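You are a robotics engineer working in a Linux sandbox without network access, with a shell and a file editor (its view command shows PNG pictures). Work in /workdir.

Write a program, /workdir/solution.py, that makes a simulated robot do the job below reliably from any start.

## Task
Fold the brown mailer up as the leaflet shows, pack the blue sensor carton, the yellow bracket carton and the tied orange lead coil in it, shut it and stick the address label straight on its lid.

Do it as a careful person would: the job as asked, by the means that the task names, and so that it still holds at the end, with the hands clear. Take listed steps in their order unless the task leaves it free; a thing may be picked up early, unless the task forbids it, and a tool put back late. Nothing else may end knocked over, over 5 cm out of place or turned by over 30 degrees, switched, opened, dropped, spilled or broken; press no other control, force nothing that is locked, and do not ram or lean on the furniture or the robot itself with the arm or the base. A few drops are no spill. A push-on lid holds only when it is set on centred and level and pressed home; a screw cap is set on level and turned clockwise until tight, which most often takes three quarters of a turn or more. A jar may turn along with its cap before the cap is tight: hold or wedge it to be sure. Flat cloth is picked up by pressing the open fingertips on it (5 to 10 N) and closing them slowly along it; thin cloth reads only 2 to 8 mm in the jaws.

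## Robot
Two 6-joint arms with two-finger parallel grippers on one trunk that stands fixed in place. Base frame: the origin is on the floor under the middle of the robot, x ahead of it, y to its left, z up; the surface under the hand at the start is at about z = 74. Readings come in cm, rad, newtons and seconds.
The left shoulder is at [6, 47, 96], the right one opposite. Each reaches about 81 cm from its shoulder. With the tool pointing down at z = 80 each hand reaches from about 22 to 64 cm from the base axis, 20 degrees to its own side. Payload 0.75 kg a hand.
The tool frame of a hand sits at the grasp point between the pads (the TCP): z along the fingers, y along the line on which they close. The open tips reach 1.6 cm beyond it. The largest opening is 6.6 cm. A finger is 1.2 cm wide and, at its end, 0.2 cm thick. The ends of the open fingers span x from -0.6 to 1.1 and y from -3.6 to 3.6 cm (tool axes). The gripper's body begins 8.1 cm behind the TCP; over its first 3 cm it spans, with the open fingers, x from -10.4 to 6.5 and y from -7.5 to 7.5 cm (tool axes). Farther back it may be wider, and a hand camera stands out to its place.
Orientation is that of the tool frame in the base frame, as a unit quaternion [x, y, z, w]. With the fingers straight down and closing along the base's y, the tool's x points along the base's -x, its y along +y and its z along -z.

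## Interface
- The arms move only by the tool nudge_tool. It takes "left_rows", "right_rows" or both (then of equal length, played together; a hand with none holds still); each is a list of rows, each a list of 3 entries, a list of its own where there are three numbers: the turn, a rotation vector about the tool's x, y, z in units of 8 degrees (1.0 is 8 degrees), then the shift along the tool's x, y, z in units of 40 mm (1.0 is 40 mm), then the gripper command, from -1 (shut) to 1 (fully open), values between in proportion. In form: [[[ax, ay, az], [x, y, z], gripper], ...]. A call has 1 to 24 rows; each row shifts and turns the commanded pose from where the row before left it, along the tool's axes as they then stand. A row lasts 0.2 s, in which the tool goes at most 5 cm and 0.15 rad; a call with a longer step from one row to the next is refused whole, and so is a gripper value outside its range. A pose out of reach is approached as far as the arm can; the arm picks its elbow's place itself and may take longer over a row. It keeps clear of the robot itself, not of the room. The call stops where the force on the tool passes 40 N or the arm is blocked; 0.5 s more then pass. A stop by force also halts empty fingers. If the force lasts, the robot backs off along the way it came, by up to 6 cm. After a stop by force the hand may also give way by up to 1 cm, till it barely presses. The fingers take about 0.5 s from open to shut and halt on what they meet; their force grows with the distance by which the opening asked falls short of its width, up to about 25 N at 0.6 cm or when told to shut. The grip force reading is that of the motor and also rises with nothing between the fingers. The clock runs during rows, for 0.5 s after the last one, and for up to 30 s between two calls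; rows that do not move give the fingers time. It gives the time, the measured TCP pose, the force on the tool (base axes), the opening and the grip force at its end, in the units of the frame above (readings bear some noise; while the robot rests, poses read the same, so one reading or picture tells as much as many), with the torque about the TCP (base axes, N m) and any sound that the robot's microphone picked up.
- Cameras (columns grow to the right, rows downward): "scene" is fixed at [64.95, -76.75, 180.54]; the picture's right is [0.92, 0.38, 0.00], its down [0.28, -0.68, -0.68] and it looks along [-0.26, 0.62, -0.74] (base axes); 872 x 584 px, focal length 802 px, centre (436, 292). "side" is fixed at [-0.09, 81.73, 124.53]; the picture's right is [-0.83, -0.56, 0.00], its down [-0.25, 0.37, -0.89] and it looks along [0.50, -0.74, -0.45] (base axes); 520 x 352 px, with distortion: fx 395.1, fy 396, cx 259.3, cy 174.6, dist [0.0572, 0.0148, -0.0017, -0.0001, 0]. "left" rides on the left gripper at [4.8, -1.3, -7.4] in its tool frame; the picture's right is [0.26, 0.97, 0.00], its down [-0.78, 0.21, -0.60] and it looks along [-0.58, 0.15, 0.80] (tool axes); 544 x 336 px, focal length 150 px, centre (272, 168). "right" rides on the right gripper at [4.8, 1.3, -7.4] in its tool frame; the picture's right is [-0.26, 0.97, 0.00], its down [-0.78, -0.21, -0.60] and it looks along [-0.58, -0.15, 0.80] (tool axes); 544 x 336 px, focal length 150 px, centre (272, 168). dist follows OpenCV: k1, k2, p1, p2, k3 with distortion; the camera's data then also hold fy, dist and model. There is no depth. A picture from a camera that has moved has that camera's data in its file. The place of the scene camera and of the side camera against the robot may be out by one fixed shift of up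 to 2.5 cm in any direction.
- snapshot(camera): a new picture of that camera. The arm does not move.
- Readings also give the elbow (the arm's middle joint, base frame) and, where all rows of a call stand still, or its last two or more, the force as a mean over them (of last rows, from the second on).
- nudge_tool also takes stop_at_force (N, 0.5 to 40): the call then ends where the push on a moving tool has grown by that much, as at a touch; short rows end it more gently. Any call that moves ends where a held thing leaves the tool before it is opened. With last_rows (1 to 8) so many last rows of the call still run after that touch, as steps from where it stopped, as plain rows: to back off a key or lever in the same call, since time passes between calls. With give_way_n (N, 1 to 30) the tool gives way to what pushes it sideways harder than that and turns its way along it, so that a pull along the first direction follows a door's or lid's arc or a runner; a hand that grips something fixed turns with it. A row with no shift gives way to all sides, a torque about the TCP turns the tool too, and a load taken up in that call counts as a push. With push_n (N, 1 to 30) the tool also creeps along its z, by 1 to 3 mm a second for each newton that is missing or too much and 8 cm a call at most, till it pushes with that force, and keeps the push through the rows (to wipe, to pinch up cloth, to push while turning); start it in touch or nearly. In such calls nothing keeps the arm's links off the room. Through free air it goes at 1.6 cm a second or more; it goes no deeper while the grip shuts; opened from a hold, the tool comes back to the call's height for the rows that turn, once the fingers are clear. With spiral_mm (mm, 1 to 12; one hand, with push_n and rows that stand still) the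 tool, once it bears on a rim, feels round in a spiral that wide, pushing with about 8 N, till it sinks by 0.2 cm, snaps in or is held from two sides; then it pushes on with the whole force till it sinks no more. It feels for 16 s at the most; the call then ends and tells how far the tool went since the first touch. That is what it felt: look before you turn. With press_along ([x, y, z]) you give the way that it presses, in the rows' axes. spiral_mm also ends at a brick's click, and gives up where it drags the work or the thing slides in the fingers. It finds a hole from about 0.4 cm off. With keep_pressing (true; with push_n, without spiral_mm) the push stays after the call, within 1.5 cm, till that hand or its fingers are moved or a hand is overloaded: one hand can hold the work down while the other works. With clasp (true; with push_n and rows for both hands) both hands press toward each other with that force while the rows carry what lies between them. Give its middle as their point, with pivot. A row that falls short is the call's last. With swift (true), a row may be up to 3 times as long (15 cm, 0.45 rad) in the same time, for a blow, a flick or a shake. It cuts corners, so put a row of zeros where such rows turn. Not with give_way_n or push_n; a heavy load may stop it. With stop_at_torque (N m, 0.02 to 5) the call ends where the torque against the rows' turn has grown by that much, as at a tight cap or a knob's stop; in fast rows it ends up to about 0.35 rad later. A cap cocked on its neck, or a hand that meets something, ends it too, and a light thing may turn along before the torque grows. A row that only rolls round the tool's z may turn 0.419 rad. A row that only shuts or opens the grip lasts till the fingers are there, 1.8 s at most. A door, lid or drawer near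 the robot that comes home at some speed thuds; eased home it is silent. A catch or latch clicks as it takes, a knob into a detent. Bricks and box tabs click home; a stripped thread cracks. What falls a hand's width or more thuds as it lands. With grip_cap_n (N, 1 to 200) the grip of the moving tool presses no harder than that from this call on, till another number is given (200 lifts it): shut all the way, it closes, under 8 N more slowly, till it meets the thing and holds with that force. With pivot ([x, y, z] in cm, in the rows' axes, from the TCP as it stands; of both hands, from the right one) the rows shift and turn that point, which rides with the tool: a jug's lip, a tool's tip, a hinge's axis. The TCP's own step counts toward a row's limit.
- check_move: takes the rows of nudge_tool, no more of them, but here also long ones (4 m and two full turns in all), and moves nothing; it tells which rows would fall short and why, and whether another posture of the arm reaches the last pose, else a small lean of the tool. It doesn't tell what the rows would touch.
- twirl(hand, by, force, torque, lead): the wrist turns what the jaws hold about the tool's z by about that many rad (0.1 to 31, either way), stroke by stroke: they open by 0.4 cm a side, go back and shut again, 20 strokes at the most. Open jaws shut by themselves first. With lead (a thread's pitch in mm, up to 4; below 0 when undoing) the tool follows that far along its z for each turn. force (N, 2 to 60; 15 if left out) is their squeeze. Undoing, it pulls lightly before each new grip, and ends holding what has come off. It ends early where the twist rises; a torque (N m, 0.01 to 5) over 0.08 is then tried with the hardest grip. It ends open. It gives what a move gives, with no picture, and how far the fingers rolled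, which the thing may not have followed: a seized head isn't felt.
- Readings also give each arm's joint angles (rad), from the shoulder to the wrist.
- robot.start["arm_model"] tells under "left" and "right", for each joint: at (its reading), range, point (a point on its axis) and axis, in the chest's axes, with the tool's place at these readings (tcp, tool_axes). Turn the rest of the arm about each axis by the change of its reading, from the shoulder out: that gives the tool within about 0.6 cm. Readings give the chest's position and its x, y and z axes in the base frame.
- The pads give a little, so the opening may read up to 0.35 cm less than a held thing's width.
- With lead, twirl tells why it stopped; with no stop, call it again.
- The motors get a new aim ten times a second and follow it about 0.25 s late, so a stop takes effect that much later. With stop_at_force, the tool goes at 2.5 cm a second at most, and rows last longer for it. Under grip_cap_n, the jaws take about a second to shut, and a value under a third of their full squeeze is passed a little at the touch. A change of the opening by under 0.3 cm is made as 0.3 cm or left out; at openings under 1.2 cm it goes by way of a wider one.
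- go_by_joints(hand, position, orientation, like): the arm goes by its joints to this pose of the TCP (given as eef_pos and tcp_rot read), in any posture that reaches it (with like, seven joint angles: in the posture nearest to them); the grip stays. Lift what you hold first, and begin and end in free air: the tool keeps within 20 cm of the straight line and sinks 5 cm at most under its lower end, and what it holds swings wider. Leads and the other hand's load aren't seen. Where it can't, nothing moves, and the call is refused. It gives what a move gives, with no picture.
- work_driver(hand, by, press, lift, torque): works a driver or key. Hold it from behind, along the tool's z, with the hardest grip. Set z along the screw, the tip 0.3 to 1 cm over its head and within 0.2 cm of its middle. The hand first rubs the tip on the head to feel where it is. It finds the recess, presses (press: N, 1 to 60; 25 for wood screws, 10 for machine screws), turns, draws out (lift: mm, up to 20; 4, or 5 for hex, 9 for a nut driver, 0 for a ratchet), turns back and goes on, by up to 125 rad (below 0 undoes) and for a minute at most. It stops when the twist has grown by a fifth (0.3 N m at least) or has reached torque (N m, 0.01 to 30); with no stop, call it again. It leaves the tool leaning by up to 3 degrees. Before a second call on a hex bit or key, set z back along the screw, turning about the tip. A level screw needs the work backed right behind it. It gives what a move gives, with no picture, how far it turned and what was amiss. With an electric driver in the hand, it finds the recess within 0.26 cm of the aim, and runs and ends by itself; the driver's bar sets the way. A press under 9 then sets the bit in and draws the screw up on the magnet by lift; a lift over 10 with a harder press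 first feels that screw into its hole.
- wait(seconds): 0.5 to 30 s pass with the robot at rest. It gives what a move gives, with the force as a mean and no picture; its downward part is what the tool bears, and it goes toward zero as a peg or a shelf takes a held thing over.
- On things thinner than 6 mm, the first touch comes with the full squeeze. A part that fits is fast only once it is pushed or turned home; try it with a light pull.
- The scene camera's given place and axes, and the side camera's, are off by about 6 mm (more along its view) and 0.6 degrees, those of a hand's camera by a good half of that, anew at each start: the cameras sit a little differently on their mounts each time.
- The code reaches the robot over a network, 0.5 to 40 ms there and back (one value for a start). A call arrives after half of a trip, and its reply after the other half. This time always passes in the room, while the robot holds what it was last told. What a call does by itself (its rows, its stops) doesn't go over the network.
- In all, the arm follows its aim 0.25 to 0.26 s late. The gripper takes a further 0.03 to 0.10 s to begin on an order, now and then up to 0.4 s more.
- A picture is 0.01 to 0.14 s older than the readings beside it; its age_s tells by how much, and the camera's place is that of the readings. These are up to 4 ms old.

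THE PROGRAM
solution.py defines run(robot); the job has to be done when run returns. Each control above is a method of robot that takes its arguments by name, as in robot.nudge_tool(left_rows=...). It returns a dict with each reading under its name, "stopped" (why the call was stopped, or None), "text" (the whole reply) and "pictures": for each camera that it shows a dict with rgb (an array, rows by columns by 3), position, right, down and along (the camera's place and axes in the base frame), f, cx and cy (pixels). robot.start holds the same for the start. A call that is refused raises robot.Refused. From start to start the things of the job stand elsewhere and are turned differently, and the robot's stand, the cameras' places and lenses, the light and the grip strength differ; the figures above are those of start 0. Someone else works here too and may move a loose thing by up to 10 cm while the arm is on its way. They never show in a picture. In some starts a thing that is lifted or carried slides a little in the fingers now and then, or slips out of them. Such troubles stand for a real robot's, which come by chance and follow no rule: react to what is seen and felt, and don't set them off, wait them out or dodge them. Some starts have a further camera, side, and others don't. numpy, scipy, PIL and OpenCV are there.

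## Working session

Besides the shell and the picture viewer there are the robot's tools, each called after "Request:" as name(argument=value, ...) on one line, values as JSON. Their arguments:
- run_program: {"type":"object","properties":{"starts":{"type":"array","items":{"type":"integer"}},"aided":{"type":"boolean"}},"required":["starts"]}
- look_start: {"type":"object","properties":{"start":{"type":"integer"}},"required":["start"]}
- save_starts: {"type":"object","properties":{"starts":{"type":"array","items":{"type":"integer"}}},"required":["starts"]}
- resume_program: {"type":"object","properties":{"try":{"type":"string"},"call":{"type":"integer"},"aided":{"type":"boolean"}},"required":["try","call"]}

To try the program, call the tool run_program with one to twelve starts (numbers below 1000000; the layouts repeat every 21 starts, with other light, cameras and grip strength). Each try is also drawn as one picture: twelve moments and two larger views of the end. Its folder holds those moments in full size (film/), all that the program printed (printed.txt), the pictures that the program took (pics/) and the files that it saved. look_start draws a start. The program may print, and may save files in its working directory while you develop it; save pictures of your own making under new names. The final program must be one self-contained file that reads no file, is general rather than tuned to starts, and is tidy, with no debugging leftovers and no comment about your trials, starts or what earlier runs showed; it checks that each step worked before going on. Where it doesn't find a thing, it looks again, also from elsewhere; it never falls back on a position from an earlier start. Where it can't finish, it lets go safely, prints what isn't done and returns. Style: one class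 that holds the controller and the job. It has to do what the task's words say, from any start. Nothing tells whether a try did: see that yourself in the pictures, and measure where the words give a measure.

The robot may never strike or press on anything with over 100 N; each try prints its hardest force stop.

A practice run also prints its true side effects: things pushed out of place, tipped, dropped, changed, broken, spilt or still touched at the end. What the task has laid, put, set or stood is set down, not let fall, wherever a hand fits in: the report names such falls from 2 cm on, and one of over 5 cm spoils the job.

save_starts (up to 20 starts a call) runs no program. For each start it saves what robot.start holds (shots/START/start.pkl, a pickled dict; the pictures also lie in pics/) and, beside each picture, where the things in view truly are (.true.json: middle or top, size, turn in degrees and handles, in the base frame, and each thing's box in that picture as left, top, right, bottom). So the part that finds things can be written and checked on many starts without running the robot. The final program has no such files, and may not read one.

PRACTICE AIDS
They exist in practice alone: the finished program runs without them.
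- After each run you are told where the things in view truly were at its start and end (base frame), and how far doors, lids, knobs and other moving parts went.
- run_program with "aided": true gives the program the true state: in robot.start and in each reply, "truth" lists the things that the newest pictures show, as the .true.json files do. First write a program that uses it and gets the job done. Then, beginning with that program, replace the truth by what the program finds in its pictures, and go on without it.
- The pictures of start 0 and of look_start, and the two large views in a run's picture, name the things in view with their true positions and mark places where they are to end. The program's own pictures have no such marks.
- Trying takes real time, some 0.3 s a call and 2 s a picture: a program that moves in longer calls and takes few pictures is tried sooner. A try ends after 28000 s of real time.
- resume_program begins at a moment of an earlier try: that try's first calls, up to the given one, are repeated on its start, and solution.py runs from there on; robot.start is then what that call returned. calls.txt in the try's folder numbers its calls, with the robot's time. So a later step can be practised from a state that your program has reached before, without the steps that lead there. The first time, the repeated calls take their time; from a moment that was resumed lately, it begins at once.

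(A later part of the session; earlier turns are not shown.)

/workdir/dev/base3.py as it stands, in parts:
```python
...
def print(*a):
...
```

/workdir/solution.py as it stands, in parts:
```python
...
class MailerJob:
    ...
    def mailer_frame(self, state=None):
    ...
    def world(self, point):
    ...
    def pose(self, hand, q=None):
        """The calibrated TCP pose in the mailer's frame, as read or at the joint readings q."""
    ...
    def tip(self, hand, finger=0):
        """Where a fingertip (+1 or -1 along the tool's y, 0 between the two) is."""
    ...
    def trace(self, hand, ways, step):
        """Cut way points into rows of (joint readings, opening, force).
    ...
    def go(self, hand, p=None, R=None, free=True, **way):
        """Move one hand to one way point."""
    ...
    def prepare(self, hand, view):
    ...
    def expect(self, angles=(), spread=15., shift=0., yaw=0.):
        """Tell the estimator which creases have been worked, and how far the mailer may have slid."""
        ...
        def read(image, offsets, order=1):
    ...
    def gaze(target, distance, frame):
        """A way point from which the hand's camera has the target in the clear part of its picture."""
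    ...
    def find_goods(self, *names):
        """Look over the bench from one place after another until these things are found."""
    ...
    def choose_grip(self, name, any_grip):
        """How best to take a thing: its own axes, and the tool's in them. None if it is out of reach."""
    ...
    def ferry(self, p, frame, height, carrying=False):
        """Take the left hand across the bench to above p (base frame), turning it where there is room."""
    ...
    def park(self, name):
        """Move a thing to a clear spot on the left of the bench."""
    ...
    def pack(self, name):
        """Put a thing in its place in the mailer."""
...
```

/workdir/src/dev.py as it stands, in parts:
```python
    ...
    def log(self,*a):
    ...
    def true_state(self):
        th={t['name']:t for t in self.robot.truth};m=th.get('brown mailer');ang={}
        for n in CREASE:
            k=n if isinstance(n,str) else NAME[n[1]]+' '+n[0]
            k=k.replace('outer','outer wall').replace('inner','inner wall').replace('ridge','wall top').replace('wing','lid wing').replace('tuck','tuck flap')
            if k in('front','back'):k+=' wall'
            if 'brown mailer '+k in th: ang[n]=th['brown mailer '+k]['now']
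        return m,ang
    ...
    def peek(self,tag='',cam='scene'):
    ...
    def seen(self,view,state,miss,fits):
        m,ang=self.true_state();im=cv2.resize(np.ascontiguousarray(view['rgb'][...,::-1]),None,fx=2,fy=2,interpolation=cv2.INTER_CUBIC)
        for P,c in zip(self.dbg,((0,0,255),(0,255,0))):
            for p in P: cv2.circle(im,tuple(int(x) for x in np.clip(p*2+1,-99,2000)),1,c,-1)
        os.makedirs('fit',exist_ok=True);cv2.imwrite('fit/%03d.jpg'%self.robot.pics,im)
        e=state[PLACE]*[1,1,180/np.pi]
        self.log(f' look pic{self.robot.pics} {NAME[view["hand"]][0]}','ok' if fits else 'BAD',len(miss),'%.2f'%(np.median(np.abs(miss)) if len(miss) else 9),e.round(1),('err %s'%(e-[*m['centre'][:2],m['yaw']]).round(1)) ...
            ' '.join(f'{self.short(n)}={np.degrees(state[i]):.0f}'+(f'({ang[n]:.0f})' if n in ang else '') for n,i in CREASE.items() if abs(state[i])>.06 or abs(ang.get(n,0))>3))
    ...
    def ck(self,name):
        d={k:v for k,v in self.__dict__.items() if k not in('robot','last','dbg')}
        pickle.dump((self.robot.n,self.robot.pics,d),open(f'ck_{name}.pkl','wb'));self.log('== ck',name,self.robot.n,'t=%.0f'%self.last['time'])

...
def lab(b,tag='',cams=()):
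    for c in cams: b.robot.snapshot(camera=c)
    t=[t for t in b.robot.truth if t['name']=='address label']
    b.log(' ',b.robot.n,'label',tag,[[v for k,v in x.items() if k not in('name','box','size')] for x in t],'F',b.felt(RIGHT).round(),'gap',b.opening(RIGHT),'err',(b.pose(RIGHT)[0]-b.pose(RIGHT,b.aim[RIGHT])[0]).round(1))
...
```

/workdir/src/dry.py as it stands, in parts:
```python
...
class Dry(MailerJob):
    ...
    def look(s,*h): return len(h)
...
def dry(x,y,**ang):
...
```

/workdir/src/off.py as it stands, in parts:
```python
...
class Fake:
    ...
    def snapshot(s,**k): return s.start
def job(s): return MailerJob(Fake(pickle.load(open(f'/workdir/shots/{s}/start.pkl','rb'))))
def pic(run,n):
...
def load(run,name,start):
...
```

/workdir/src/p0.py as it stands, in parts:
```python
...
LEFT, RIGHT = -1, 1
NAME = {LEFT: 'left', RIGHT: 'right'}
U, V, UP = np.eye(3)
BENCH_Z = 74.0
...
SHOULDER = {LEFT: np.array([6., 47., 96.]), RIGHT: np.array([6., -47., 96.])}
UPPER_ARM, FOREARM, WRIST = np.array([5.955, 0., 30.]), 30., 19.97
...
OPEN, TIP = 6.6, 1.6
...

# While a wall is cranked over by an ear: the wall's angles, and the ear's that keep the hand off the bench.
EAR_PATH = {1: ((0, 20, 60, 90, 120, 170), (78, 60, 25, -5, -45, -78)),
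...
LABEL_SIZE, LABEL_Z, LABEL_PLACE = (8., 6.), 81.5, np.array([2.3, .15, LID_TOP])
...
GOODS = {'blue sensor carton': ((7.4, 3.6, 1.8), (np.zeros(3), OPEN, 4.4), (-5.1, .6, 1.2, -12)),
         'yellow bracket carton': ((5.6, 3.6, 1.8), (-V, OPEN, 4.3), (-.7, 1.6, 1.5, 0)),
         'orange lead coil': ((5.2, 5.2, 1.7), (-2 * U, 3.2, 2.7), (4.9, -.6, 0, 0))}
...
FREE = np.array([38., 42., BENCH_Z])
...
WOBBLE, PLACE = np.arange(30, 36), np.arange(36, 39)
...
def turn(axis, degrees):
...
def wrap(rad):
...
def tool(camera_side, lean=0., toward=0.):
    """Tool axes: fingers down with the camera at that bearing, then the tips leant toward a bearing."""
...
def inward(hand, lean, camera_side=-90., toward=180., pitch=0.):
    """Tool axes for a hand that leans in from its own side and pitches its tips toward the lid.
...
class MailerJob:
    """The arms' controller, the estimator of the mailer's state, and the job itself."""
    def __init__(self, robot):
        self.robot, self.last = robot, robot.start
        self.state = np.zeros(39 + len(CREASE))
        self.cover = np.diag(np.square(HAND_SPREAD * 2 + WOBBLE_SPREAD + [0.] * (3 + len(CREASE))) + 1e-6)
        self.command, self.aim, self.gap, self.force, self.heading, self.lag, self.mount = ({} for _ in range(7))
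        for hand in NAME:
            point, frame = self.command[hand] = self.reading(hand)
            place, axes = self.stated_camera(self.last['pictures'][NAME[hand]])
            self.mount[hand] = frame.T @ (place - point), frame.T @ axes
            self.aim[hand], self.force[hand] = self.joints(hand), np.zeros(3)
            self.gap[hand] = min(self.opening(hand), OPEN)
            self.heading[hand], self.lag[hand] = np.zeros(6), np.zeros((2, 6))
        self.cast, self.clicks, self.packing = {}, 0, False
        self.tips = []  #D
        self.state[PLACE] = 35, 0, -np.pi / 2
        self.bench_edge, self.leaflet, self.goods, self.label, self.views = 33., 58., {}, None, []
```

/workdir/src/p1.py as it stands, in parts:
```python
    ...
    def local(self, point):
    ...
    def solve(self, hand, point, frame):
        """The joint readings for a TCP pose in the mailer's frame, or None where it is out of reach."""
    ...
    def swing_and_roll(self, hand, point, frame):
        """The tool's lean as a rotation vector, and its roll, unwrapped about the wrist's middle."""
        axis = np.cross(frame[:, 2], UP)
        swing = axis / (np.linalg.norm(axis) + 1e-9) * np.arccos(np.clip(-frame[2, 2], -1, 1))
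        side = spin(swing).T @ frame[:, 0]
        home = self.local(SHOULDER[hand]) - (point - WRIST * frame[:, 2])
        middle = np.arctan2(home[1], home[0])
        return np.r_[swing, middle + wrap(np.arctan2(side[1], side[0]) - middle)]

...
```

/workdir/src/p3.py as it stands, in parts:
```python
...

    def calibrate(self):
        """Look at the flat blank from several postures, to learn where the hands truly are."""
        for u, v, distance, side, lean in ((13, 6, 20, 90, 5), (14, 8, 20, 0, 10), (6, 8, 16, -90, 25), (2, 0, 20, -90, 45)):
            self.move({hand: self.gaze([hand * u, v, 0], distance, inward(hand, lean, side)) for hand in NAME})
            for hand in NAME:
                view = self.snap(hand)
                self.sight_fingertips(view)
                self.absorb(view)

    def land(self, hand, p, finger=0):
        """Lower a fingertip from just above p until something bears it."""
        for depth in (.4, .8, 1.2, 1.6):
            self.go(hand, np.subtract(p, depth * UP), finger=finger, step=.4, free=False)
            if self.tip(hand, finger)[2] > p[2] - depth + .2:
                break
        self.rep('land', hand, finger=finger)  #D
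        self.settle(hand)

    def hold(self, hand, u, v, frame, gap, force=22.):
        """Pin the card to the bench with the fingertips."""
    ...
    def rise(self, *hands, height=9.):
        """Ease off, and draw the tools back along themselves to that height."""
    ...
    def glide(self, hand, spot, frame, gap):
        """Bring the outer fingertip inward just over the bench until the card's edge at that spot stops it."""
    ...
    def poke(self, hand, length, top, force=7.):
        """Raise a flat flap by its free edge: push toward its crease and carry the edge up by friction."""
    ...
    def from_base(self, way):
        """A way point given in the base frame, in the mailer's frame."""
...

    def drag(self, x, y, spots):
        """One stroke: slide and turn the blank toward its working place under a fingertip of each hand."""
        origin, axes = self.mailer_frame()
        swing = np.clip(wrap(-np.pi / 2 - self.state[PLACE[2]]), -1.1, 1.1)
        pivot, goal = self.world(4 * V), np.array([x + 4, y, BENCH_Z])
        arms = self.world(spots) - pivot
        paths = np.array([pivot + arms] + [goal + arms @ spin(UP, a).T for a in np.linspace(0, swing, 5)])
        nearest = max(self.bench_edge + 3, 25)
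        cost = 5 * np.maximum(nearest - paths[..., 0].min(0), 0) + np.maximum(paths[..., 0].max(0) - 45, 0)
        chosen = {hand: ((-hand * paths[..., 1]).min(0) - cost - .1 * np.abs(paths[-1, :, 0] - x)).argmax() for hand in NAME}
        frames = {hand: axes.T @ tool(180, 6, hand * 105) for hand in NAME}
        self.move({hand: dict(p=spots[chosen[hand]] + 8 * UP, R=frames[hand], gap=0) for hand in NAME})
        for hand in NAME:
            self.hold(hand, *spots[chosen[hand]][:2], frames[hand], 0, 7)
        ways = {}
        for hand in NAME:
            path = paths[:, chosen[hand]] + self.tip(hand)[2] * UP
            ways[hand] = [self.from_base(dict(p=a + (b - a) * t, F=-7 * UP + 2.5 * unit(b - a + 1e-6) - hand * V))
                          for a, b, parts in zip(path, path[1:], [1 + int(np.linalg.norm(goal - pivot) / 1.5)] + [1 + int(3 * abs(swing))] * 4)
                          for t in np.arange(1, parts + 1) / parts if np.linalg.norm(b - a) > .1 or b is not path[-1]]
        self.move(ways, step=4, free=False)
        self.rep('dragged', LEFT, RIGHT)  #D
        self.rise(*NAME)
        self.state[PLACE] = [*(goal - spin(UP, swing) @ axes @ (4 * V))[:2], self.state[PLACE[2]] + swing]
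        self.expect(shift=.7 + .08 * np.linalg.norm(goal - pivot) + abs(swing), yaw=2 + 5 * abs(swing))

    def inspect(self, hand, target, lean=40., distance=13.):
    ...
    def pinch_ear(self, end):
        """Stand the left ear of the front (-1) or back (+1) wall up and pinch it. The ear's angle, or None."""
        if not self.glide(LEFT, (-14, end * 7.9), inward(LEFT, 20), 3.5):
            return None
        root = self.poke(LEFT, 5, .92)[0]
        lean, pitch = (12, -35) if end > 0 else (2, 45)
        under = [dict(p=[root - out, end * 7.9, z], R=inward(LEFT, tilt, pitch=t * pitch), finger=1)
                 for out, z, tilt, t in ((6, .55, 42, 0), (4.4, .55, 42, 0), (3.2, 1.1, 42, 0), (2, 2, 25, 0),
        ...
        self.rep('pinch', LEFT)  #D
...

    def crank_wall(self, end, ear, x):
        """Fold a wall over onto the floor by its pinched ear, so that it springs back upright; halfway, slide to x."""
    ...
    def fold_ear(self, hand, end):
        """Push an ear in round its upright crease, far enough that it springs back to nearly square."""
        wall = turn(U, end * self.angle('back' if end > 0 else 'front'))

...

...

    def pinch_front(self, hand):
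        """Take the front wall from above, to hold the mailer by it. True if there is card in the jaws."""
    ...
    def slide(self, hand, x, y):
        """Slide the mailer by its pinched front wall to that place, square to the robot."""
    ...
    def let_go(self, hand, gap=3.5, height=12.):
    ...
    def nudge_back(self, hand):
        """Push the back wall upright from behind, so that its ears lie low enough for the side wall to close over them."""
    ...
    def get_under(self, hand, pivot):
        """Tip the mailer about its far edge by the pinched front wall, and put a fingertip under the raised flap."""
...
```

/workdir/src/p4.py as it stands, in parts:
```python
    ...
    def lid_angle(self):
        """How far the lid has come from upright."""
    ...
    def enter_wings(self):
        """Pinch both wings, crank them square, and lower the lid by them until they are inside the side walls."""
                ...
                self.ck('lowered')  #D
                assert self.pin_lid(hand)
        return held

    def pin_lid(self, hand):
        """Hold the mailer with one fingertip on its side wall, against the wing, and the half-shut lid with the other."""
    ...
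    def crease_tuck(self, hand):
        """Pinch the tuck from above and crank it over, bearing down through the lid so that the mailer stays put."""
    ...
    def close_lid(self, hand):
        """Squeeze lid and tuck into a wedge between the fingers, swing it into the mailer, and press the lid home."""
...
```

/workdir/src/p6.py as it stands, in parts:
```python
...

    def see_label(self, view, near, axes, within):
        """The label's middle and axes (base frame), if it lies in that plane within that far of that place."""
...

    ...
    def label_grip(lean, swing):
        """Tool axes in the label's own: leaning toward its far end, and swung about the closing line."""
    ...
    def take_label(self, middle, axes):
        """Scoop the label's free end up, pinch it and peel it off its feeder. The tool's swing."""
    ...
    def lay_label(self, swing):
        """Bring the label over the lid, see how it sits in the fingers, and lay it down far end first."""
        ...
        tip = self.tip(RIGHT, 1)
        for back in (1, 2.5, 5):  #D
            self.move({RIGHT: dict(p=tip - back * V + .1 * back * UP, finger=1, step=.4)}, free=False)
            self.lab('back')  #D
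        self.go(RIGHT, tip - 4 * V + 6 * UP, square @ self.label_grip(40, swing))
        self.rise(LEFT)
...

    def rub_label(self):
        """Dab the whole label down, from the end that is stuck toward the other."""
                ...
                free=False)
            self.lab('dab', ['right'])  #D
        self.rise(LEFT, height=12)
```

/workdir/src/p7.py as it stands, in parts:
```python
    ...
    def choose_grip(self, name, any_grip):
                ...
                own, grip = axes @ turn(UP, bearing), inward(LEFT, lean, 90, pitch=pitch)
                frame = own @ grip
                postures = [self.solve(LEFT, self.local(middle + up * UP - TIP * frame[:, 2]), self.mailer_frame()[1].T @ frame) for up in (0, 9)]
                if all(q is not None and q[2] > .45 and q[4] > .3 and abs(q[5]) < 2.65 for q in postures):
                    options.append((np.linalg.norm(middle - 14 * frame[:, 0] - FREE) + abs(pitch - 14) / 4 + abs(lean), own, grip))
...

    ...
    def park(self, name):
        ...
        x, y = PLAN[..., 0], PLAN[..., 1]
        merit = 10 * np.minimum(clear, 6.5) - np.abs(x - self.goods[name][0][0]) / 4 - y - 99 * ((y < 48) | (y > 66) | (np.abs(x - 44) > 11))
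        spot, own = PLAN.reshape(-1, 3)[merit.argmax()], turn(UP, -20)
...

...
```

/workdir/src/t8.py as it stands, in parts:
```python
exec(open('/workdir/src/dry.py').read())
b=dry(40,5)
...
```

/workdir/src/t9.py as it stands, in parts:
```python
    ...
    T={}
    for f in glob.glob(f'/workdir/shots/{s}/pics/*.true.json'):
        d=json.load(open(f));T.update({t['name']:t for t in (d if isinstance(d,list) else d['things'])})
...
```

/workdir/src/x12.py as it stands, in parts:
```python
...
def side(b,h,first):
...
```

```bash
cd /workdir/src; python3 - <<'EOF'
s=open('p0.py').read()
s=s.replace('''# While a wall is cranked''','''# Spots by which the flat blank may be dragged, and the frame in which the mailer stands square to the robot.
DRAG_SPOTS = np.array([(s * u, v, 0.) for s in NAME for u, v in ((18.5, -2.5), (18.5, 2.5), (12, -3), (12, 3), (11.5, 8.3), (11.3, -8.3), (6, -8.7),
                                                                (10.7, 17), (5.5, 20), (5, 25), (5, 14), (2, -8))])
SQUARE = np.array([[0., 1, 0], [-1, 0, 0], [0, 0, 1]])

# While a wall is cranked''')
open('p0.py','w').write(s)

s=open('p3.py').read()
a=s.index('    def calibrate');b=s.index('    def land')
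s=s[:a]+s[b:]
s=s.replace("def drag(self, x, y, spots):","def drag(self, x, y):").replace("self.world(spots)","self.world(DRAG_SPOTS)").replace("spots[chosen","DRAG_SPOTS[chosen")
s=s.replace("        cost = 5 * np.maximum(nearest - paths[..., 0].min(0), 0) + np.maximum(paths[..., 0].max(0) - 45, 0)",
"        cost = 5 * np.maximum([nearest, -21] - paths[..., :2].min(0), 0).sum(1) + np.maximum(paths[..., 0].max(0) - 45, 0)")
s=s.replace('''        if not self.glide(LEFT, (-14, end * 7.9), inward(LEFT, 20), 3.5):
            return None
        root = self.poke(LEFT, 5, .92)[0]
''','''        root = -9.
        if self.angle((WALL[end] + ' ear', LEFT)) < 14:
            if not self.glide(LEFT, (-14, end * 7.9), inward(LEFT, 20), 3.5):
                return None
            root = self.poke(LEFT, 5, .92)[0]
        else:
            self.go(LEFT, [-17, end * 7.9, 3], inward(LEFT, 42), gap=3.5, finger=1)
''')
s=s.replace("self.angle('back' if end > 0 else 'front')","self.angle(WALL[end])")
open('p3.py','w').write(s)
s=open('p0.py').read()
s=s.replace("U, V, UP = np.eye(3)","WALL = {1: 'back', -1: 'front'}\nU, V, UP = np.eye(3)")
s=s.replace("self.bench_edge, self.leaflet, self.goods, self.label, self.views = 33., 58., {}, None, []","self.bench_edge, self.leaflet, self.goods, self.views = 33., 58., {}, []")
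open('p0.py','w').write(s)

s=open('p4.py').read()
s=s.replace("                assert self.pin_lid(hand)\n","                self.pin_lid(hand)\n")
open('p4.py','w').write(s)

s=open('p6.py').read()
s=s.replace('''        for back in (1, 2.5, 5):  #D
            self.move({RIGHT: dict(p=tip - back * V + .1 * back * UP, finger=1, step=.4)}, free=False)
            self.lab('back')  #D
''','''        self.go(RIGHT, tip - 5 * V + .5 * UP, finger=1, step=.4, free=False)
''').replace("            self.lab('dab', ['right'])  #D\n","")
s=s.replace("    def see_label(self","""    def find_label(self):
        \"\"\"Look over the right of the bench for the label on its feeder. Its middle and axes (base frame), or None.\"\"\"
        for x, y in ((39, -35), (31, -36), (48, -36), (40, -27), (40, -44)):
            spot = np.array([x, y, LABEL_Z])
            self.move({RIGHT: [dict(p=self.tip(RIGHT) * [1, 1, 0] + 20 * UP), self.from_base(self.gaze(spot, 16, tool(-90, 10)))]})
            seen = self.see_label(self.snap(RIGHT), spot, np.eye(3), 17)
            if seen:
                return seen
        return None

    def see_label(self""")
open('p6.py','w').write(s)
EOF
cat > p8.py <<'EOF'

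    # ------------------------------------------------------------------ the job

    def gaze_both(self, middle, u, v, distance, side, lean):
        """Bring each hand's camera to bear on a spot on its own side of a place (base frame)."""
        self.move({hand: self.from_base(self.gaze(middle + SQUARE @ [hand * u, v, 0], distance, SQUARE @ inward(hand, lean, side)))
                   for hand in NAME})

    def rest(self, hand):
        """Take a hand up and out to its own side."""
        self.move({hand: [dict(p=self.tip(hand) * [1, 1, 0] + max(self.tip(hand)[2], 16) * UP, F=[0, 0, 0]),
                          self.from_base(dict(p=[34, 3 - hand * 24, BENCH_Z + 20], R=SQUARE @ inward(hand, 20), gap=OPEN))]})

    def locate_blank(self, views):
        """Find the flat blank anywhere on the bench: in these views or, failing that, in new ones."""
        for y in (0, 8, -8, None):
            found = self.find_blank(views)
            if found:
                aims = {hand: self.aim[hand] for hand in NAME}
                self.state[PLACE] = found
                self.expect(shift=2.5, yaw=4)
                return
            if y is not None:
                self.gaze_both(np.array([36, y, BENCH_Z]), 15, 0, 26, -90, 5)
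                views = [self.snap(hand) for hand in NAME]
        raise RuntimeError('the blank is nowhere to be seen')

    def survey(self):
        """Find the blank, learn from it where the hands truly are, and find the goods."""
        self.views = [self.prepare(hand, dict(self.last['pictures'][NAME[hand]])) for hand in NAME]
        self.measure_bench(self.views)
        self.locate_blank(self.views)
        for posture in ((15, 0, 24, -90, 5), (15, 3, 20, 0, 10), (13, 0, 20, 90, 5), (15, -3, 22, 0, 15), (6, 3, 16, -90, 25), (2, -5, 20, -90, 45)):
            self.gaze_both(np.clip(self.world(5 * V), [36, -5, 0], [max(self.leaflet - 24, 37), 8, 99]), *posture)
            views = [self.snap(hand) for hand in NAME]
            for view in views:
                self.sight_fingertips(view)
                if not self.absorb(view):
                    self.locate_blank(views)
                    self.absorb(view)
            self.views += views
        self.measure_bench(self.views[2:])
        self.log('bench', self.bench_edge, self.leaflet)  #D
        self.rest(RIGHT)
        self.find_goods(*GOODS)

    def overview(self, flat=False):
        """Look at the mailer with both hands; where it is not as expected, search more widely."""
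        for attempt in range(3):
            self.gaze_both(self.world(4 * V * flat + 2 * UP), 9, -4 - 2 * flat, 15 + 5 * attempt, -90, 40)
            views = [self.snap(hand) for hand in NAME]
            if sum([self.absorb(view) for view in views]) > (attempt < 1):
                return
            if flat:
                self.locate_blank(views)
            else:
                self.expect(shift=1 + 3 * attempt, yaw=3 + 6 * attempt)
        raise RuntimeError('the mailer is not where it should be')

    def working_x(self):
        return np.clip(self.bench_edge + 11, 41, 43.5)

    def clear_bench(self):
        """Move the goods out of the way of the folding, and to where they can be taken for packing."""
        pivots = np.array([self.world(4 * V)[:2], [self.working_x() + 4, 6], [min(self.leaflet - 24.5, 45), 6]])
        for name in sorted(GOODS, key=lambda name: -self.goods[name][0][1]) * 3:
            place = self.goods[name][0][:2]
            in_the_way = np.linalg.norm(pivots - place, axis=1).min() < 29.5 or abs(place[0] - self.working_x()) < 10 and place[1] < 46
            if in_the_way or not self.choose_grip(name, False):
                self.park(name)

    def place_blank(self):
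        """Drag the blank square to the robot, its lid just short of the leaflet."""
        goal = np.array([min(max(self.leaflet - 28.5, 30), self.working_x()), 6, -np.pi / 2])
        for _ in range(8):
            self.overview(flat=True)
            miss = goal - self.state[PLACE]
            if np.abs(miss[:2]).max() < 1.4 and abs(wrap(miss[2])) < .07:
                self.state[PLACE[2]] = goal[2] - wrap(miss[2])
                return
            self.drag(*goal[:2])
        raise RuntimeError('the blank would not slide to its place')

    def raise_wall(self, end):
        """Stand the back (+1) or the front (-1) wall up."""
        wall, ear = WALL[end], WALL[end] + ' ear'
        for _ in range(4):
            frame = inward(RIGHT, 0, 90, pitch=10 * (self.state[PLACE[0]] > 37))
            self.go(RIGHT, [9, -2, 12], frame, gap=OPEN)
            self.hold(RIGHT, 5.6, -1.5, frame, OPEN)
            self.expect(shift=.2, yaw=1)
            self.inspect(LEFT, [-10, 5 * end, 0])
            angle = self.pinch_ear(end)
            if angle:
                self.crank_wall(end, angle, self.working_x())
                self.expect({wall: 85, (ear, LEFT): -25, (ear, RIGHT): -12}, 10, shift=.7, yaw=3)
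                self.expect({'lid': 0}, 3)
            else:
                self.let_go(LEFT)
                self.expect({(ear, LEFT): 15}, 15, shift=.5, yaw=2)
            self.rise(RIGHT, height=13)
            self.overview()
            self.peek()  #D
            if self.angle(wall) > 70:
                return
            if self.angle(wall) > 15:
                break
        raise RuntimeError(f'the {wall} wall does not stand')

    def fold_ears(self, hand):
        """Fold both ears of a side in, while the other hand holds the other side's flap down."""
        frame = inward(-hand, 12, 180)
        self.go(-hand, [-hand * 19, -2, 12], frame, gap=OPEN)
        self.hold(-hand, -hand * 18.5, 0, frame, OPEN)
        for end, wall in WALL.items():
            self.fold_ear(hand, end)
            self.peek('after')  #D
            self.expect({(wall + ' ear', hand): 82}, 8, shift=.3, yaw=1)
        self.expect({name: self.angle(name) - 3 for name in WALL.values()}, 5)
        self.rise(-hand)
        self.overview()

    def take_front(self, hand):
        for _ in range(3):
            if self.pinch_front(hand):
                return
            self.let_go(hand)
            self.expect({'front': self.angle('front')}, 6, shift=1, yaw=3)
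            self.overview()
        raise RuntimeError('the front wall could not be gripped')

    def lock_side(self, hand):
        """Roll a side wall over its ears and lock it, while the other hand holds the mailer by its front wall."""
        self.take_front(-hand)
        if hand == RIGHT:
            self.slide(-hand, self.working_x() - 1, 11.3)
        self.expect({'front': 89}, 2, shift=.5, yaw=2)
        if hand == LEFT:
            self.nudge_back(hand)
        self.inspect(hand, [hand * 11, -3, 2])
        self.get_under(hand, 21.3 if hand == LEFT else 9.5)
        if not self.roll_wall(hand):
            raise RuntimeError(f'the {NAME[hand]} wall did not lock')
        self.expect({('outer', hand): 90, ('ridge', hand): 80, ('inner', hand): 99, ('front ear', hand): 90, ('back ear', hand): 90}, .5)
        if hand == RIGHT:
            self.rest(hand)
            self.slide(-hand, self.working_x() - 2, 3)
        self.let_go(-hand)
        self.expect({'back': 88}, 3, shift=.5, yaw=1.5)
        self.overview()

    def pack_goods(self):
        self.packing = True
        self.rest(RIGHT)
        for name in GOODS:
            self.pack(name)
        self.ferry(FREE, SQUARE @ inward(LEFT, 10, 180), 14)

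    def shut(self):
        """Crease the tuck, put the wings in, and shut the lid with the tuck inside the front wall."""
        self.expect({'lid': 0}, 2, shift=.5, yaw=2)
        self.gaze_both(self.world(7 * UP), 7, -2, 15, -90, 45)
        self.look(*NAME)
        if not self.crease_tuck(LEFT):
            raise RuntimeError('the tuck could not be gripped')
        self.expect({'tuck': 46}, 6, shift=.3, yaw=1)
        self.go(LEFT, [-16, 0, 24], inward(LEFT, 25, 0))
        self.ck('creased')  #D
        if not self.enter_wings():
            raise RuntimeError('the wings could not be gripped')
        self.expect({'lid': 50, 'tuck': 38}, 6, shift=.8, yaw=3)
        self.inspect(LEFT, [-4, -2, 8], 40, 13)
        self.ck('wings')  #D
        self.close_lid(LEFT)
        self.go(RIGHT, [20, -3, 16], inward(RIGHT, 20))
        self.expect({'lid': 72, 'tuck': 100}, 4, shift=.8, yaw=3)
        self.inspect(LEFT, [-4, -2, 6], 45, 15)
        self.peek()  #D
        home = self.press_lid(LEFT)
        self.expect({'lid': 90}, 5, shift=.5, yaw=2)
        self.expect({'tuck': 89}, 1)
        self.inspect(LEFT, [-4, -2, 6], 45, 15)
        self.peek()  #D
        if not home or self.lid_angle() < 83:
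            raise RuntimeError('the lid is not shut')

    def stick_label(self):
        """Take the label off its feeder, stick it on the lid, and check that it sits straight."""
        for _ in range(3):
            seen = self.find_label()
            if not seen:
                raise RuntimeError('the label is not on its feeder')
            self.lab('found')  #D
            swing = self.take_label(*seen)
            self.ck('label')  #D
            if self.lay_label(swing):
                break
        else:
            raise RuntimeError('the label could not be peeled off')
        self.rub_label()
        self.move({LEFT: self.gaze(LABEL_PLACE, 12, inward(LEFT, 25))})
        view, axes = self.snap(LEFT), self.mailer_frame()[1] @ turn(UP, 90)
        self.absorb(view)
        seen = self.see_label(view, self.world(LABEL_PLACE), axes, 3)
        self.lab('end')  #D
        if not seen or abs(seen[1][:, 0] @ axes[:, 1]) > .1:
            raise RuntimeError('the label is not seen straight on the lid')

    def steps(self):
        return (('find the blank and the goods', self.survey), ('move the goods aside', self.clear_bench),
                ('lay the blank square', self.place_blank),
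                ('raise the back wall', lambda: self.raise_wall(1)), ('raise the front wall', lambda: self.raise_wall(-1)),
                ('fold the left ears in', lambda: self.fold_ears(LEFT)), ('fold the right ears in', lambda: self.fold_ears(RIGHT)),
                ('lock the left wall', lambda: self.lock_side(LEFT)), ('lock the right wall', lambda: self.lock_side(RIGHT)),
                ('pack the goods', self.pack_goods), ('shut the lid', self.shut), ('stick the label on', self.stick_label))
EOF
sed -i '/aims = {hand: self.aim/d' p8.py
cat > xj.py <<'EOF'
def experiment(b,upto=UPTO):
    for i,(what,step) in list(enumerate(b.steps()))[getattr(b,'stage',0):upto]:
        b.log('##',i,what);b.quiet=i>9;step();b.stage=i+1;b.ck('s%d'%(i+1))
    if upto>11:
        for h in NAME: b.rest(h)
        b.log('DONE')
EOF
cat > mk.py <<'EOF'
# mk.py exp.py[:upto] [run_prefix ckname]
import sys,glob,base64,zlib,pickle
src=''.join(open(f).read() for f in sorted(glob.glob('/workdir/src/p[0-9].py')))+open('/workdir/src/dev.py').read()
res='';x,_,upto=sys.argv[1].partition(':')
if len(sys.argv)>2:
    f=glob.glob(f'/workdir/runs/{sys.argv[2]}*/ck_{sys.argv[3]}.pkl')[0];raw=open(f,'rb').read();res=base64.b64encode(zlib.compress(raw)).decode();print(f,'call',pickle.loads(raw)[0],len(res))
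open('/workdir/solution.py','w').write(src+f'RESUME={res!r}\nUPTO={upto or 12}\n'+open(x).read())
compile(open('/workdir/solution.py').read(),'s','exec')
EOF
python3 - <<'EOF'
s=open('/workdir/src/dev.py').read()
s=s.replace("if k not in('robot','last','dbg')}","if k not in('robot','last','dbg','views','tips')};d['views']=[];d['tips']=[]")
s=s.replace("self.log(f' look pic","self.log(f' look pic")
open('/workdir/src/dev.py','w').write(s)
EOF
cat > t13.py <<'EOF'
exec(open('/workdir/src/dry.py').read())
def truth(s):
    T={}
    for f in glob.glob(f'/workdir/shots/{s}/pics/*.true.json'):
        d=json.load(open(f));T.update({t['name']:t for t in d['things']})
    return T
class Q(Dry):
    quick=True
    def snap(s,h): return s.v0[h>0]
    def absorb(s,v): return True
    def sight_fingertips(s,v): pass
    def told(s,*a): pass
    def lab(s,*a): pass
    def rep(s,*a,**k): pass
    def measure_bench(s,v): MailerJob.measure_bench(s,s.v0)
    def plan(s,v): return MailerJob.plan(s,s.v0)
    def see_goods(s,v,n): return s.G[n]
    def find_blank(s,v): m=s.T['brown mailer'];return [*m['centre'][:2],np.radians(m['yaw'])]
    def opening(s,h): return s.gap.get(h,6.6) or (3.5 if s.carry else .18)
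    carry=0
    def pick(s,n,a):
        s.carry=1;g=MailerJob.pick(s,n,a);s.grip=g;return g
    def set_down(s,n,spot,slide=0):
        own=s.mailer_frame()[1]@s.pose(LEFT)[1]@s.grip.T;s.G[n]=(s.world(spot)-own@GOODS[n][1][0],own);s.out.append(n[0]+str(s.G[n][0][:2].round().astype(int)));MailerJob.set_down(s,n,spot,slide);s.carry=0
    def drag(s,*a): s.out.append('drag');MailerJob.drag(s,*a)
    def pinch_ear(s,e): MailerJob.pinch_ear(s,e);return 78 if e>0 else 88
    def roll_wall(s,h): MailerJob.roll_wall(s,h);return True
    def press_lid(s,h): MailerJob.press_lid(s,h);return True
    def see_label(s,v,near,axes,w):
        if abs(near[2]-LABEL_Z)<.01: t=s.T['address label'];return np.array(t['centre']),turn(UP,t['yaw']+90)
        return near,axes
    def move(s,ways,step=3.,free=True,**o):
        if not s.quick: return Dry.move(s,ways,step,free)
        T={h:s.trace(h,w if isinstance(w,list) else [w],step) for h,w in ways.items()}
        for h,t in T.items(): s.aim[h],s.gap[h],s.force[h]=t[-1]
        return True
a,z=map(int,sys.argv[2].split('-')) if len(sys.argv)>2 else (99,99)
for s in eval(sys.argv[1]):
    b=Q(Fake(pickle.load(open(f'/workdir/shots/{s}/start.pkl','rb'))));b.T=truth(s);b.out=[]
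    b.v0=[b.prepare(h,dict(b.last['pictures'][NAME[h]])) for h in NAME]
    b.G={n:(np.array(t['centre']),turn(UP,t['yaw']-90)) for n in GOODS for k,t in b.T.items() if n in k}
    for i,(w,f) in enumerate(b.steps()):
        b.quick=not a<=i<=z
        try: f()
        except RuntimeError as e: b.out.append('FAIL '+w+' '+' '.join(re.findall(r'line \d+, in (\w+)',traceback.format_exc())[1:])+str(e));break
    print(s,b.bench_edge,round(b.leaflet),*b.out)
EOF
python3 mk.py xj.py; python3 t13.py "range(21)"
```

```text
unreachable -1 [-4.18 -1.33  4.  ] 0.8484848484848485 [-57.  65.  33.   9.  87.   9.]
0 21.0 62 FAIL move the goods aside park ferry move tracethe left hand cannot reach where it has to
unreachable -1 [ 3.77 11.1   4.  ] 1.0 [-62.  67.  30.  10.  92.  41.]
1 19.5 64 b[41 48] o[55 48] FAIL move the goods aside park ferry move tracethe left hand cannot reach where it has to
unreachable -1 [ 0.35 13.18  4.  ] 0.9259259259259259 [-55.  64.  34.   9.  88.  33.]
2 17.5 64 y[38 49] FAIL move the goods aside park ferry move tracethe left hand cannot reach where it has to
unreachable 1 [-2.49 -9.1  14.5 ] 0.4473684210526316 [  40.   17.   91.   17.   60. -171.]
3 21.5 63 FAIL find the blank and the goods gaze_both move tracethe right hand cannot reach where it has to
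unreachable -1 [-4.91  0.98  4.  ] 0.39285714285714285 [ -40.   26.  107.   -6.   47. -162.]
4 19.5 66 o[42 48] FAIL move the goods aside park ferry move tracethe left hand cannot reach where it has to
unreachable -1 [-0.96  2.56  4.  ] 0.21052631578947367 [ -26.   21.  118.   -8.   32. -159.]
5 26.5 72 FAIL move the goods aside park ferry move tracethe left hand cannot reach where it has to
unreachable -1 [1.59 2.32 4.  ] 0.8888888888888888 [-61.  64.  35.   8.  88.  21.]
6 19.0 68 FAIL move the goods aside park ferry move tracethe left hand cannot reach where it has to
unreachable -1 [0.79 4.37 4.  ] 0.7741935483870968 [-54.  61.  41.  14.  83.  -1.]
7 22.5 68 FAIL move the goods aside park ferry move tracethe left hand cannot reach where it has to
unreachable -1 [-4.32 13.63  4.  ] 0.8571428571428571 [-60.  60.  43.   9.  87.  41.]
8 27.5 72 FAIL move the goods aside park ferry move tracethe left hand cannot reach where it has to
unreachable -1 [-0.1  11.21  4.  ] 0.78125 [-54.  62.  39.   8.  81.  -1.]
9 21.5 64 FAIL move the goods aside park ferry move tracethe left hand cannot reach where it has to
unreachable -1 [-8.72  1.23  4.  ] 0.9428571428571428 [-59.  67.  29.  10.  91.  30.]
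10 20.0 66 y[42 48] FAIL move the goods aside park ferry move tracethe left hand cannot reach where it has to
unreachable -1 [-9.88 13.01  4.  ] 0.84375 [-56.  62.  38.   9.  84.  10.]
11 22.0 73 FAIL move the goods aside park ferry move tracethe left hand cannot reach where it has to
unreachable -1 [-3.15 -3.04  4.  ] 0.8787878787878788 [-61.  64.  35.   9.  87.  13.]
12 27.0 76 FAIL move the goods aside park ferry move tracethe left hand cannot reach where it has to
unreachable -1 [6.14 8.74 4.  ] 0.8947368421052632 [-60.  67.  28.   7.  92.  29.]
13 17.5 63 FAIL move the goods aside park ferry move tracethe left hand cannot reach where it has to
unreachable -1 [13.31  3.94  4.  ] 0.8666666666666667 [-58.  62.  38.   8.  85.  15.]
14 18.4 68 FAIL move the goods aside park ferry move tracethe left hand cannot reach where it has to
15 18.5 59 b[33 48] y[54 48] drag b[40  8] y[41  4] o[38 -2]
unreachable -1 [-41.48 -21.45   3.  ] 0.3333333333333333 [  -9.   68.   30.  -16.   59. -145.]
16 21.5 71 FAIL move the goods aside park pick pick go move tracethe left hand cannot reach where it has to
unreachable -1 [13.81  2.35  4.  ] 0.8421052631578947 [-57.  67.  29.  12.  91.  61.]
17 22.5 67 FAIL move the goods aside park ferry move tracethe left hand cannot reach where it has to
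unreachable -1 [10.26  9.76  4.  ] 1.0 [-65.  60.  43.   9.  87.  38.]
18 20.0 67 o[44 48] y[33 48] FAIL move the goods aside park ferry move tracethe left hand cannot reach where it has to
unreachable -1 [-4.02 -0.36  4.  ] 0.7419354838709677 [-54.  65.  34.  12.  90.  -3.]
19 28.0 73 FAIL move the goods aside park ferry move tracethe left hand cannot reach where it has to
unreachable -1 [np.float64(-9.295158373897802), 7.9, 2.8] 1.0 [-31.  61.  48. -24.  92. -24.]
20 22.8 66 b[36 48] y[46 48] drag FAIL raise the back wall pinch_ear pinch_ear move tracethe left hand cannot reach where it has to
```

```bash
cd /workdir/src; python3 - <<'EOF'
s=open('p1.py').read()
s=s.replace("""        home = self.local(SHOULDER[hand]) - (point - WRIST * frame[:, 2])
        middle = np.arctan2(home[1], home[0])
""","""        out = self.world(point - WRIST * frame[:, 2]) - SHOULDER[hand]
        middle = np.arctan2(out[1], out[0]) + np.pi - self.state[PLACE[2]]
""")
open('p1.py','w').write(s)
s=open('p7.py').read()
s=s.replace("- y - 99 * ((y < 48)","- y - 999 * ((y < 48)")
s=s.replace("q is not None and q[2] > .45 and","q is not None and q[1] < 1.1 and q[2] > .45 and")
s=s.replace("self.local(middle + up * UP - TIP * frame[:, 2]), self.mailer_frame()[1].T @ frame) for up in (0, 9)]","self.local(spot + up * UP), self.mailer_frame()[1].T @ frame) for up in (0, 9)]")
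s=s.replace("                frame = own @ grip\n","                frame = own @ grip\n                spot = middle + own @ GOODS[name][1][0] - TIP * frame[:, 2]\n")
open('p7.py','w').write(s)
EOF
python3 mk.py xj.py; python3 t13.py "range(21)"
cat > t14.py <<'EOF'
import sys;sys.argv=['','[]']
exec(open('/workdir/src/t13.py').read())
Q.log=lambda *a:None
def mk(x,y,yaw=-90):
    b=Q(Fake(pickle.load(open('/workdir/shots/20/start.pkl','rb'))));b.state[PLACE]=[x,y,np.radians(yaw)];b.v0=[0,0];b.out=[];b.bench_edge=20
    for h in NAME: b.aim[h]=b.solve(h,np.array([h*20,0,16.]),inward(h,35))
    return b
def scan(name,f,xs,ys):
    for y in ys:
        r=[]
        for x in xs:
            b=mk(x,y);b.working_x=lambda:max(x,41) if 'wall' in name else x
            try: f(b);r.append('%d'%x)
            except RuntimeError as e: r.append('--')
        print(name,y,*r)
def pre(b,*k):
    for n in k: b.expect({n:85})
if __name__=='__main__':
  scan('back wall',lambda b:b.raise_wall(1),range(28,46),(4.5,6,7.5,9))
  scan('front wall',lambda b:(pre(b,'back'),b.raise_wall(-1)),range(36,48),(4.5,6,7.5,9))
  scan('ears',lambda b:(pre(b,'back','front'),b.fold_ears(LEFT),b.fold_ears(RIGHT)),range(36,48),(4.5,6,7.5,9))
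  scan('left',lambda b:(pre(b,'back','front'),b.lock_side(LEFT)),range(36,48),(4.5,6,7.5,9))
  scan('right',lambda b:(pre(b,'back','front'),b.lock_side(RIGHT)),range(36,48),(6,))
  scan('shut',lambda b:(pre(b,'back','front'),b.expect({'back':90}),b.shut()),range(36,48),(1,3,5))
  for sw in (-22,-15,0,15): scan('label%d'%sw,lambda b:(b.go(RIGHT,[30,-5,16],SQUARE.T@b.label_grip(40,sw)),b.lay_label(sw),b.rub_label()),range(36,48),(1,3,5,7))
EOF
python3 t14.py
```

```text
0 21.0 62 o[42 48] drag drag drag b[40  8] y[41  4] o[38 -2]
1 19.5 64 b[41 48] o[55 48] y[48 56] drag b[40  8] y[41  4] o[38 -2]
2 17.5 64 y[38 49] b[41 59] o[33 66] drag b[40  8] y[41  4] o[38 -2]
unreachable 1 [ 40.04 -12.22  12.01] 0.875 [   8.  -29.  161.   62.   25. -155.]
3 21.5 63 b[44 48] y[33 48] o[48 58] drag drag b[40  8] y[41  4] o[38 -2] FAIL stick the label on take_label move tracethe right hand cannot reach where it has to
unreachable -1 [np.float64(-9.295158373897781), 7.9, 2.8] 1.0 [-31.  61.  48. -24.  92. -24.]
4 19.5 66 o[42 48] b[33 54] y[49 56] drag drag FAIL raise the back wall pinch_ear pinch_ear move tracethe left hand cannot reach where it has to
unreachable -1 [np.float64(-9.295158373897811), 7.9, 2.8] 0.8 [-29.  66.  37. -22.  93. -24.]
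5 26.5 72 y[44 48] o[34 48] drag drag FAIL raise the back wall pinch_ear pinch_ear move tracethe left hand cannot reach where it has to
unreachable -1 [np.float64(-9.29515837389779), 7.9, 2.8] 0.8 [-30.  61.  46. -23.  88. -23.]
6 19.0 68 o[36 48] b[42 56] y[33 60] drag FAIL raise the back wall pinch_ear pinch_ear move tracethe left hand cannot reach where it has to
unreachable -1 [np.float64(-9.295158373897786), 7.9, 2.8] 0.8 [-30.  62.  45. -23.  89. -23.]
7 22.5 68 b[45 48] y[34 48] o[47 58] drag FAIL raise the back wall pinch_ear pinch_ear move tracethe left hand cannot reach where it has to
unreachable 1 [-15.93   1.31   0.3 ] 1.0 [37. 65. 40.  6. 73. 36.]
8 27.5 72 b[36 48] y[40 58] o[46 48] drag FAIL lay the blank square drag drag move tracethe right hand cannot reach where it has to
9 21.5 64 y[44 48] b[33 48] drag b[40  8] y[41  4] o[38 -2]
unreachable -1 [np.float64(-9.295158373897802), 7.9, 2.8] 1.0 [-31.  61.  48. -24.  92. -24.]
10 20.0 66 y[42 48] o[33 54] drag drag drag FAIL raise the back wall pinch_ear pinch_ear move tracethe left hand cannot reach where it has to
unreachable -1 [np.float64(-9.295158373897808), 7.9, 2.8] 0.8 [-29.  66.  37. -22.  93. -24.]
11 22.0 73 y[35 48] o[44 52] drag drag FAIL raise the back wall pinch_ear pinch_ear move tracethe left hand cannot reach where it has to
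unreachable -1 [np.float64(-9.295158373897811), 7.9, 2.8] 0.8 [-29.  66.  37. -22.  93. -24.]
12 27.0 76 b[36 48] y[46 52] o[37 59] drag FAIL raise the back wall pinch_ear pinch_ear move tracethe left hand cannot reach where it has to
unreachable 1 [44.06 -6.77 11.34] 0.7777777777777778 [  -2.  -19.  152.   61.   32. -166.]
13 17.5 63 y[35 48] b[43 55] drag b[40  8] y[41  4] o[38 -2] FAIL stick the label on take_label move tracethe right hand cannot reach where it has to
unreachable -1 [np.float64(-9.295158373897793), 7.9, 2.8] 0.8 [-30.  62.  44. -23.  89. -24.]
14 18.4 68 o[40 48] y[44 58] drag FAIL raise the back wall pinch_ear pinch_ear move tracethe left hand cannot reach where it has to
15 18.5 59 b[33 48] y[54 48] drag b[40  8] y[41  4] o[38 -2]
unreachable -1 [np.float64(-9.295158373897811), 7.9, 2.8] 0.8 [-29.  66.  37. -22.  93. -24.]
16 21.5 71 o[40 48] y[33 56] b[42 62] drag drag FAIL raise the back wall pinch_ear pinch_ear move tracethe left hand cannot reach where it has to
unreachable -1 [np.float64(-9.295158373897793), 7.9, 2.8] 1.0 [-30.  67.  37. -24.  97. -25.]
17 22.5 67 y[45 48] o[34 48] drag FAIL raise the back wall pinch_ear pinch_ear move tracethe left hand cannot reach where it has to
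unreachable -1 [np.float64(-9.295158373897808), 7.9, 2.8] 1.0 [-30.  65.  39. -24.  96. -25.]
18 20.0 67 o[44 48] y[33 48] b[38 57] drag drag FAIL raise the back wall pinch_ear pinch_ear move tracethe left hand cannot reach where it has to
unreachable -1 [np.float64(-9.295158373897811), 7.9, 2.8] 0.8 [-29.  66.  37. -22.  93. -24.]
19 28.0 73 b[40 48] y[43 58] o[34 55] drag drag drag FAIL raise the back wall pinch_ear pinch_ear move tracethe left hand cannot reach where it has to
unreachable -1 [np.float64(-9.295158373897804), 7.9, 2.8] 1.0 [-31.  61.  48. -24.  92. -24.]
20 22.8 66 b[36 48] y[46 48] drag FAIL raise the back wall pinch_ear pinch_ear move tracethe left hand cannot reach where it has to
back wall 4.5 28 29 30 31 32 33 34 35 36 -- -- -- -- -- -- -- -- --
back wall 6 28 29 30 31 32 33 34 35 36 -- -- -- -- -- -- -- -- --
back wall 7.5 28 29 30 31 32 33 34 35 36 37 -- -- -- -- -- -- -- --
back wall 9 28 29 30 31 32 33 34 35 36 37 38 -- -- -- -- -- -- --
front wall 4.5 36 37 38 39 40 41 42 43 44 45 46 47
front wall 6 36 37 38 39 40 41 42 43 44 45 46 47
front wall 7.5 36 37 38 39 40 41 42 43 44 45 -- --
front wall 9 36 37 38 39 40 41 42 -- -- -- -- --
ears 4.5 36 37 38 39 40 41 42 43 44 45 46 47
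ears 6 36 37 38 39 40 41 42 43 44 45 46 47
ears 7.5 36 37 38 39 40 41 42 43 44 45 46 47
ears 9 36 37 38 39 40 41 42 43 44 45 46 47
left 4.5 -- -- -- 39 40 41 42 43 44 45 -- --
left 6 -- -- -- 39 40 41 42 43 44 45 -- --
left 7.5 -- -- -- -- 40 41 42 43 44 45 46 --
left 9 -- -- -- -- 40 41 42 43 44 45 46 --
right 6 36 37 38 39 40 41 42 43 44 45 46 --
shut 1 36 37 38 39 40 41 -- -- -- -- -- --
shut 3 36 37 38 39 40 41 42 -- -- -- -- --
shut 5 36 37 38 39 40 41 42 43 44 -- -- --
label-22 1 -- -- -- -- -- -- -- -- -- -- -- --
label-22 3 -- -- -- -- -- -- -- -- -- -- -- --
label-22 5 -- -- -- -- -- -- -- -- -- -- -- --
label-22 7 36 -- -- -- -- -- -- -- -- -- -- --
label-15 1 36 37 38 39 40 41 42 43 -- -- -- --
label-15 3 36 37 38 39 40 41 42 43 44 45 46 47
label-15 5 36 37 38 39 40 41 42 43 44 45 46 47
label-15 7 36 37 38 39 40 41 42 43 44 45 46 47
label0 1 36 37 38 39 40 41 42 43 44 45 46 47
label0 3 36 37 38 39 40 41 42 43 44 45 46 47
label0 5 36 37 38 39 40 41 42 43 44 45 46 47
label0 7 36 37 38 39 40 41 42 43 44 45 46 47
label15 1 36 37 38 39 40 41 42 43 44 45 46 47
label15 3 36 37 38 39 40 41 42 43 44 45 46 47
label15 5 36 37 38 39 40 -- -- -- -- -- -- --
label15 7 -- -- -- -- -- -- -- -- -- -- -- --
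```

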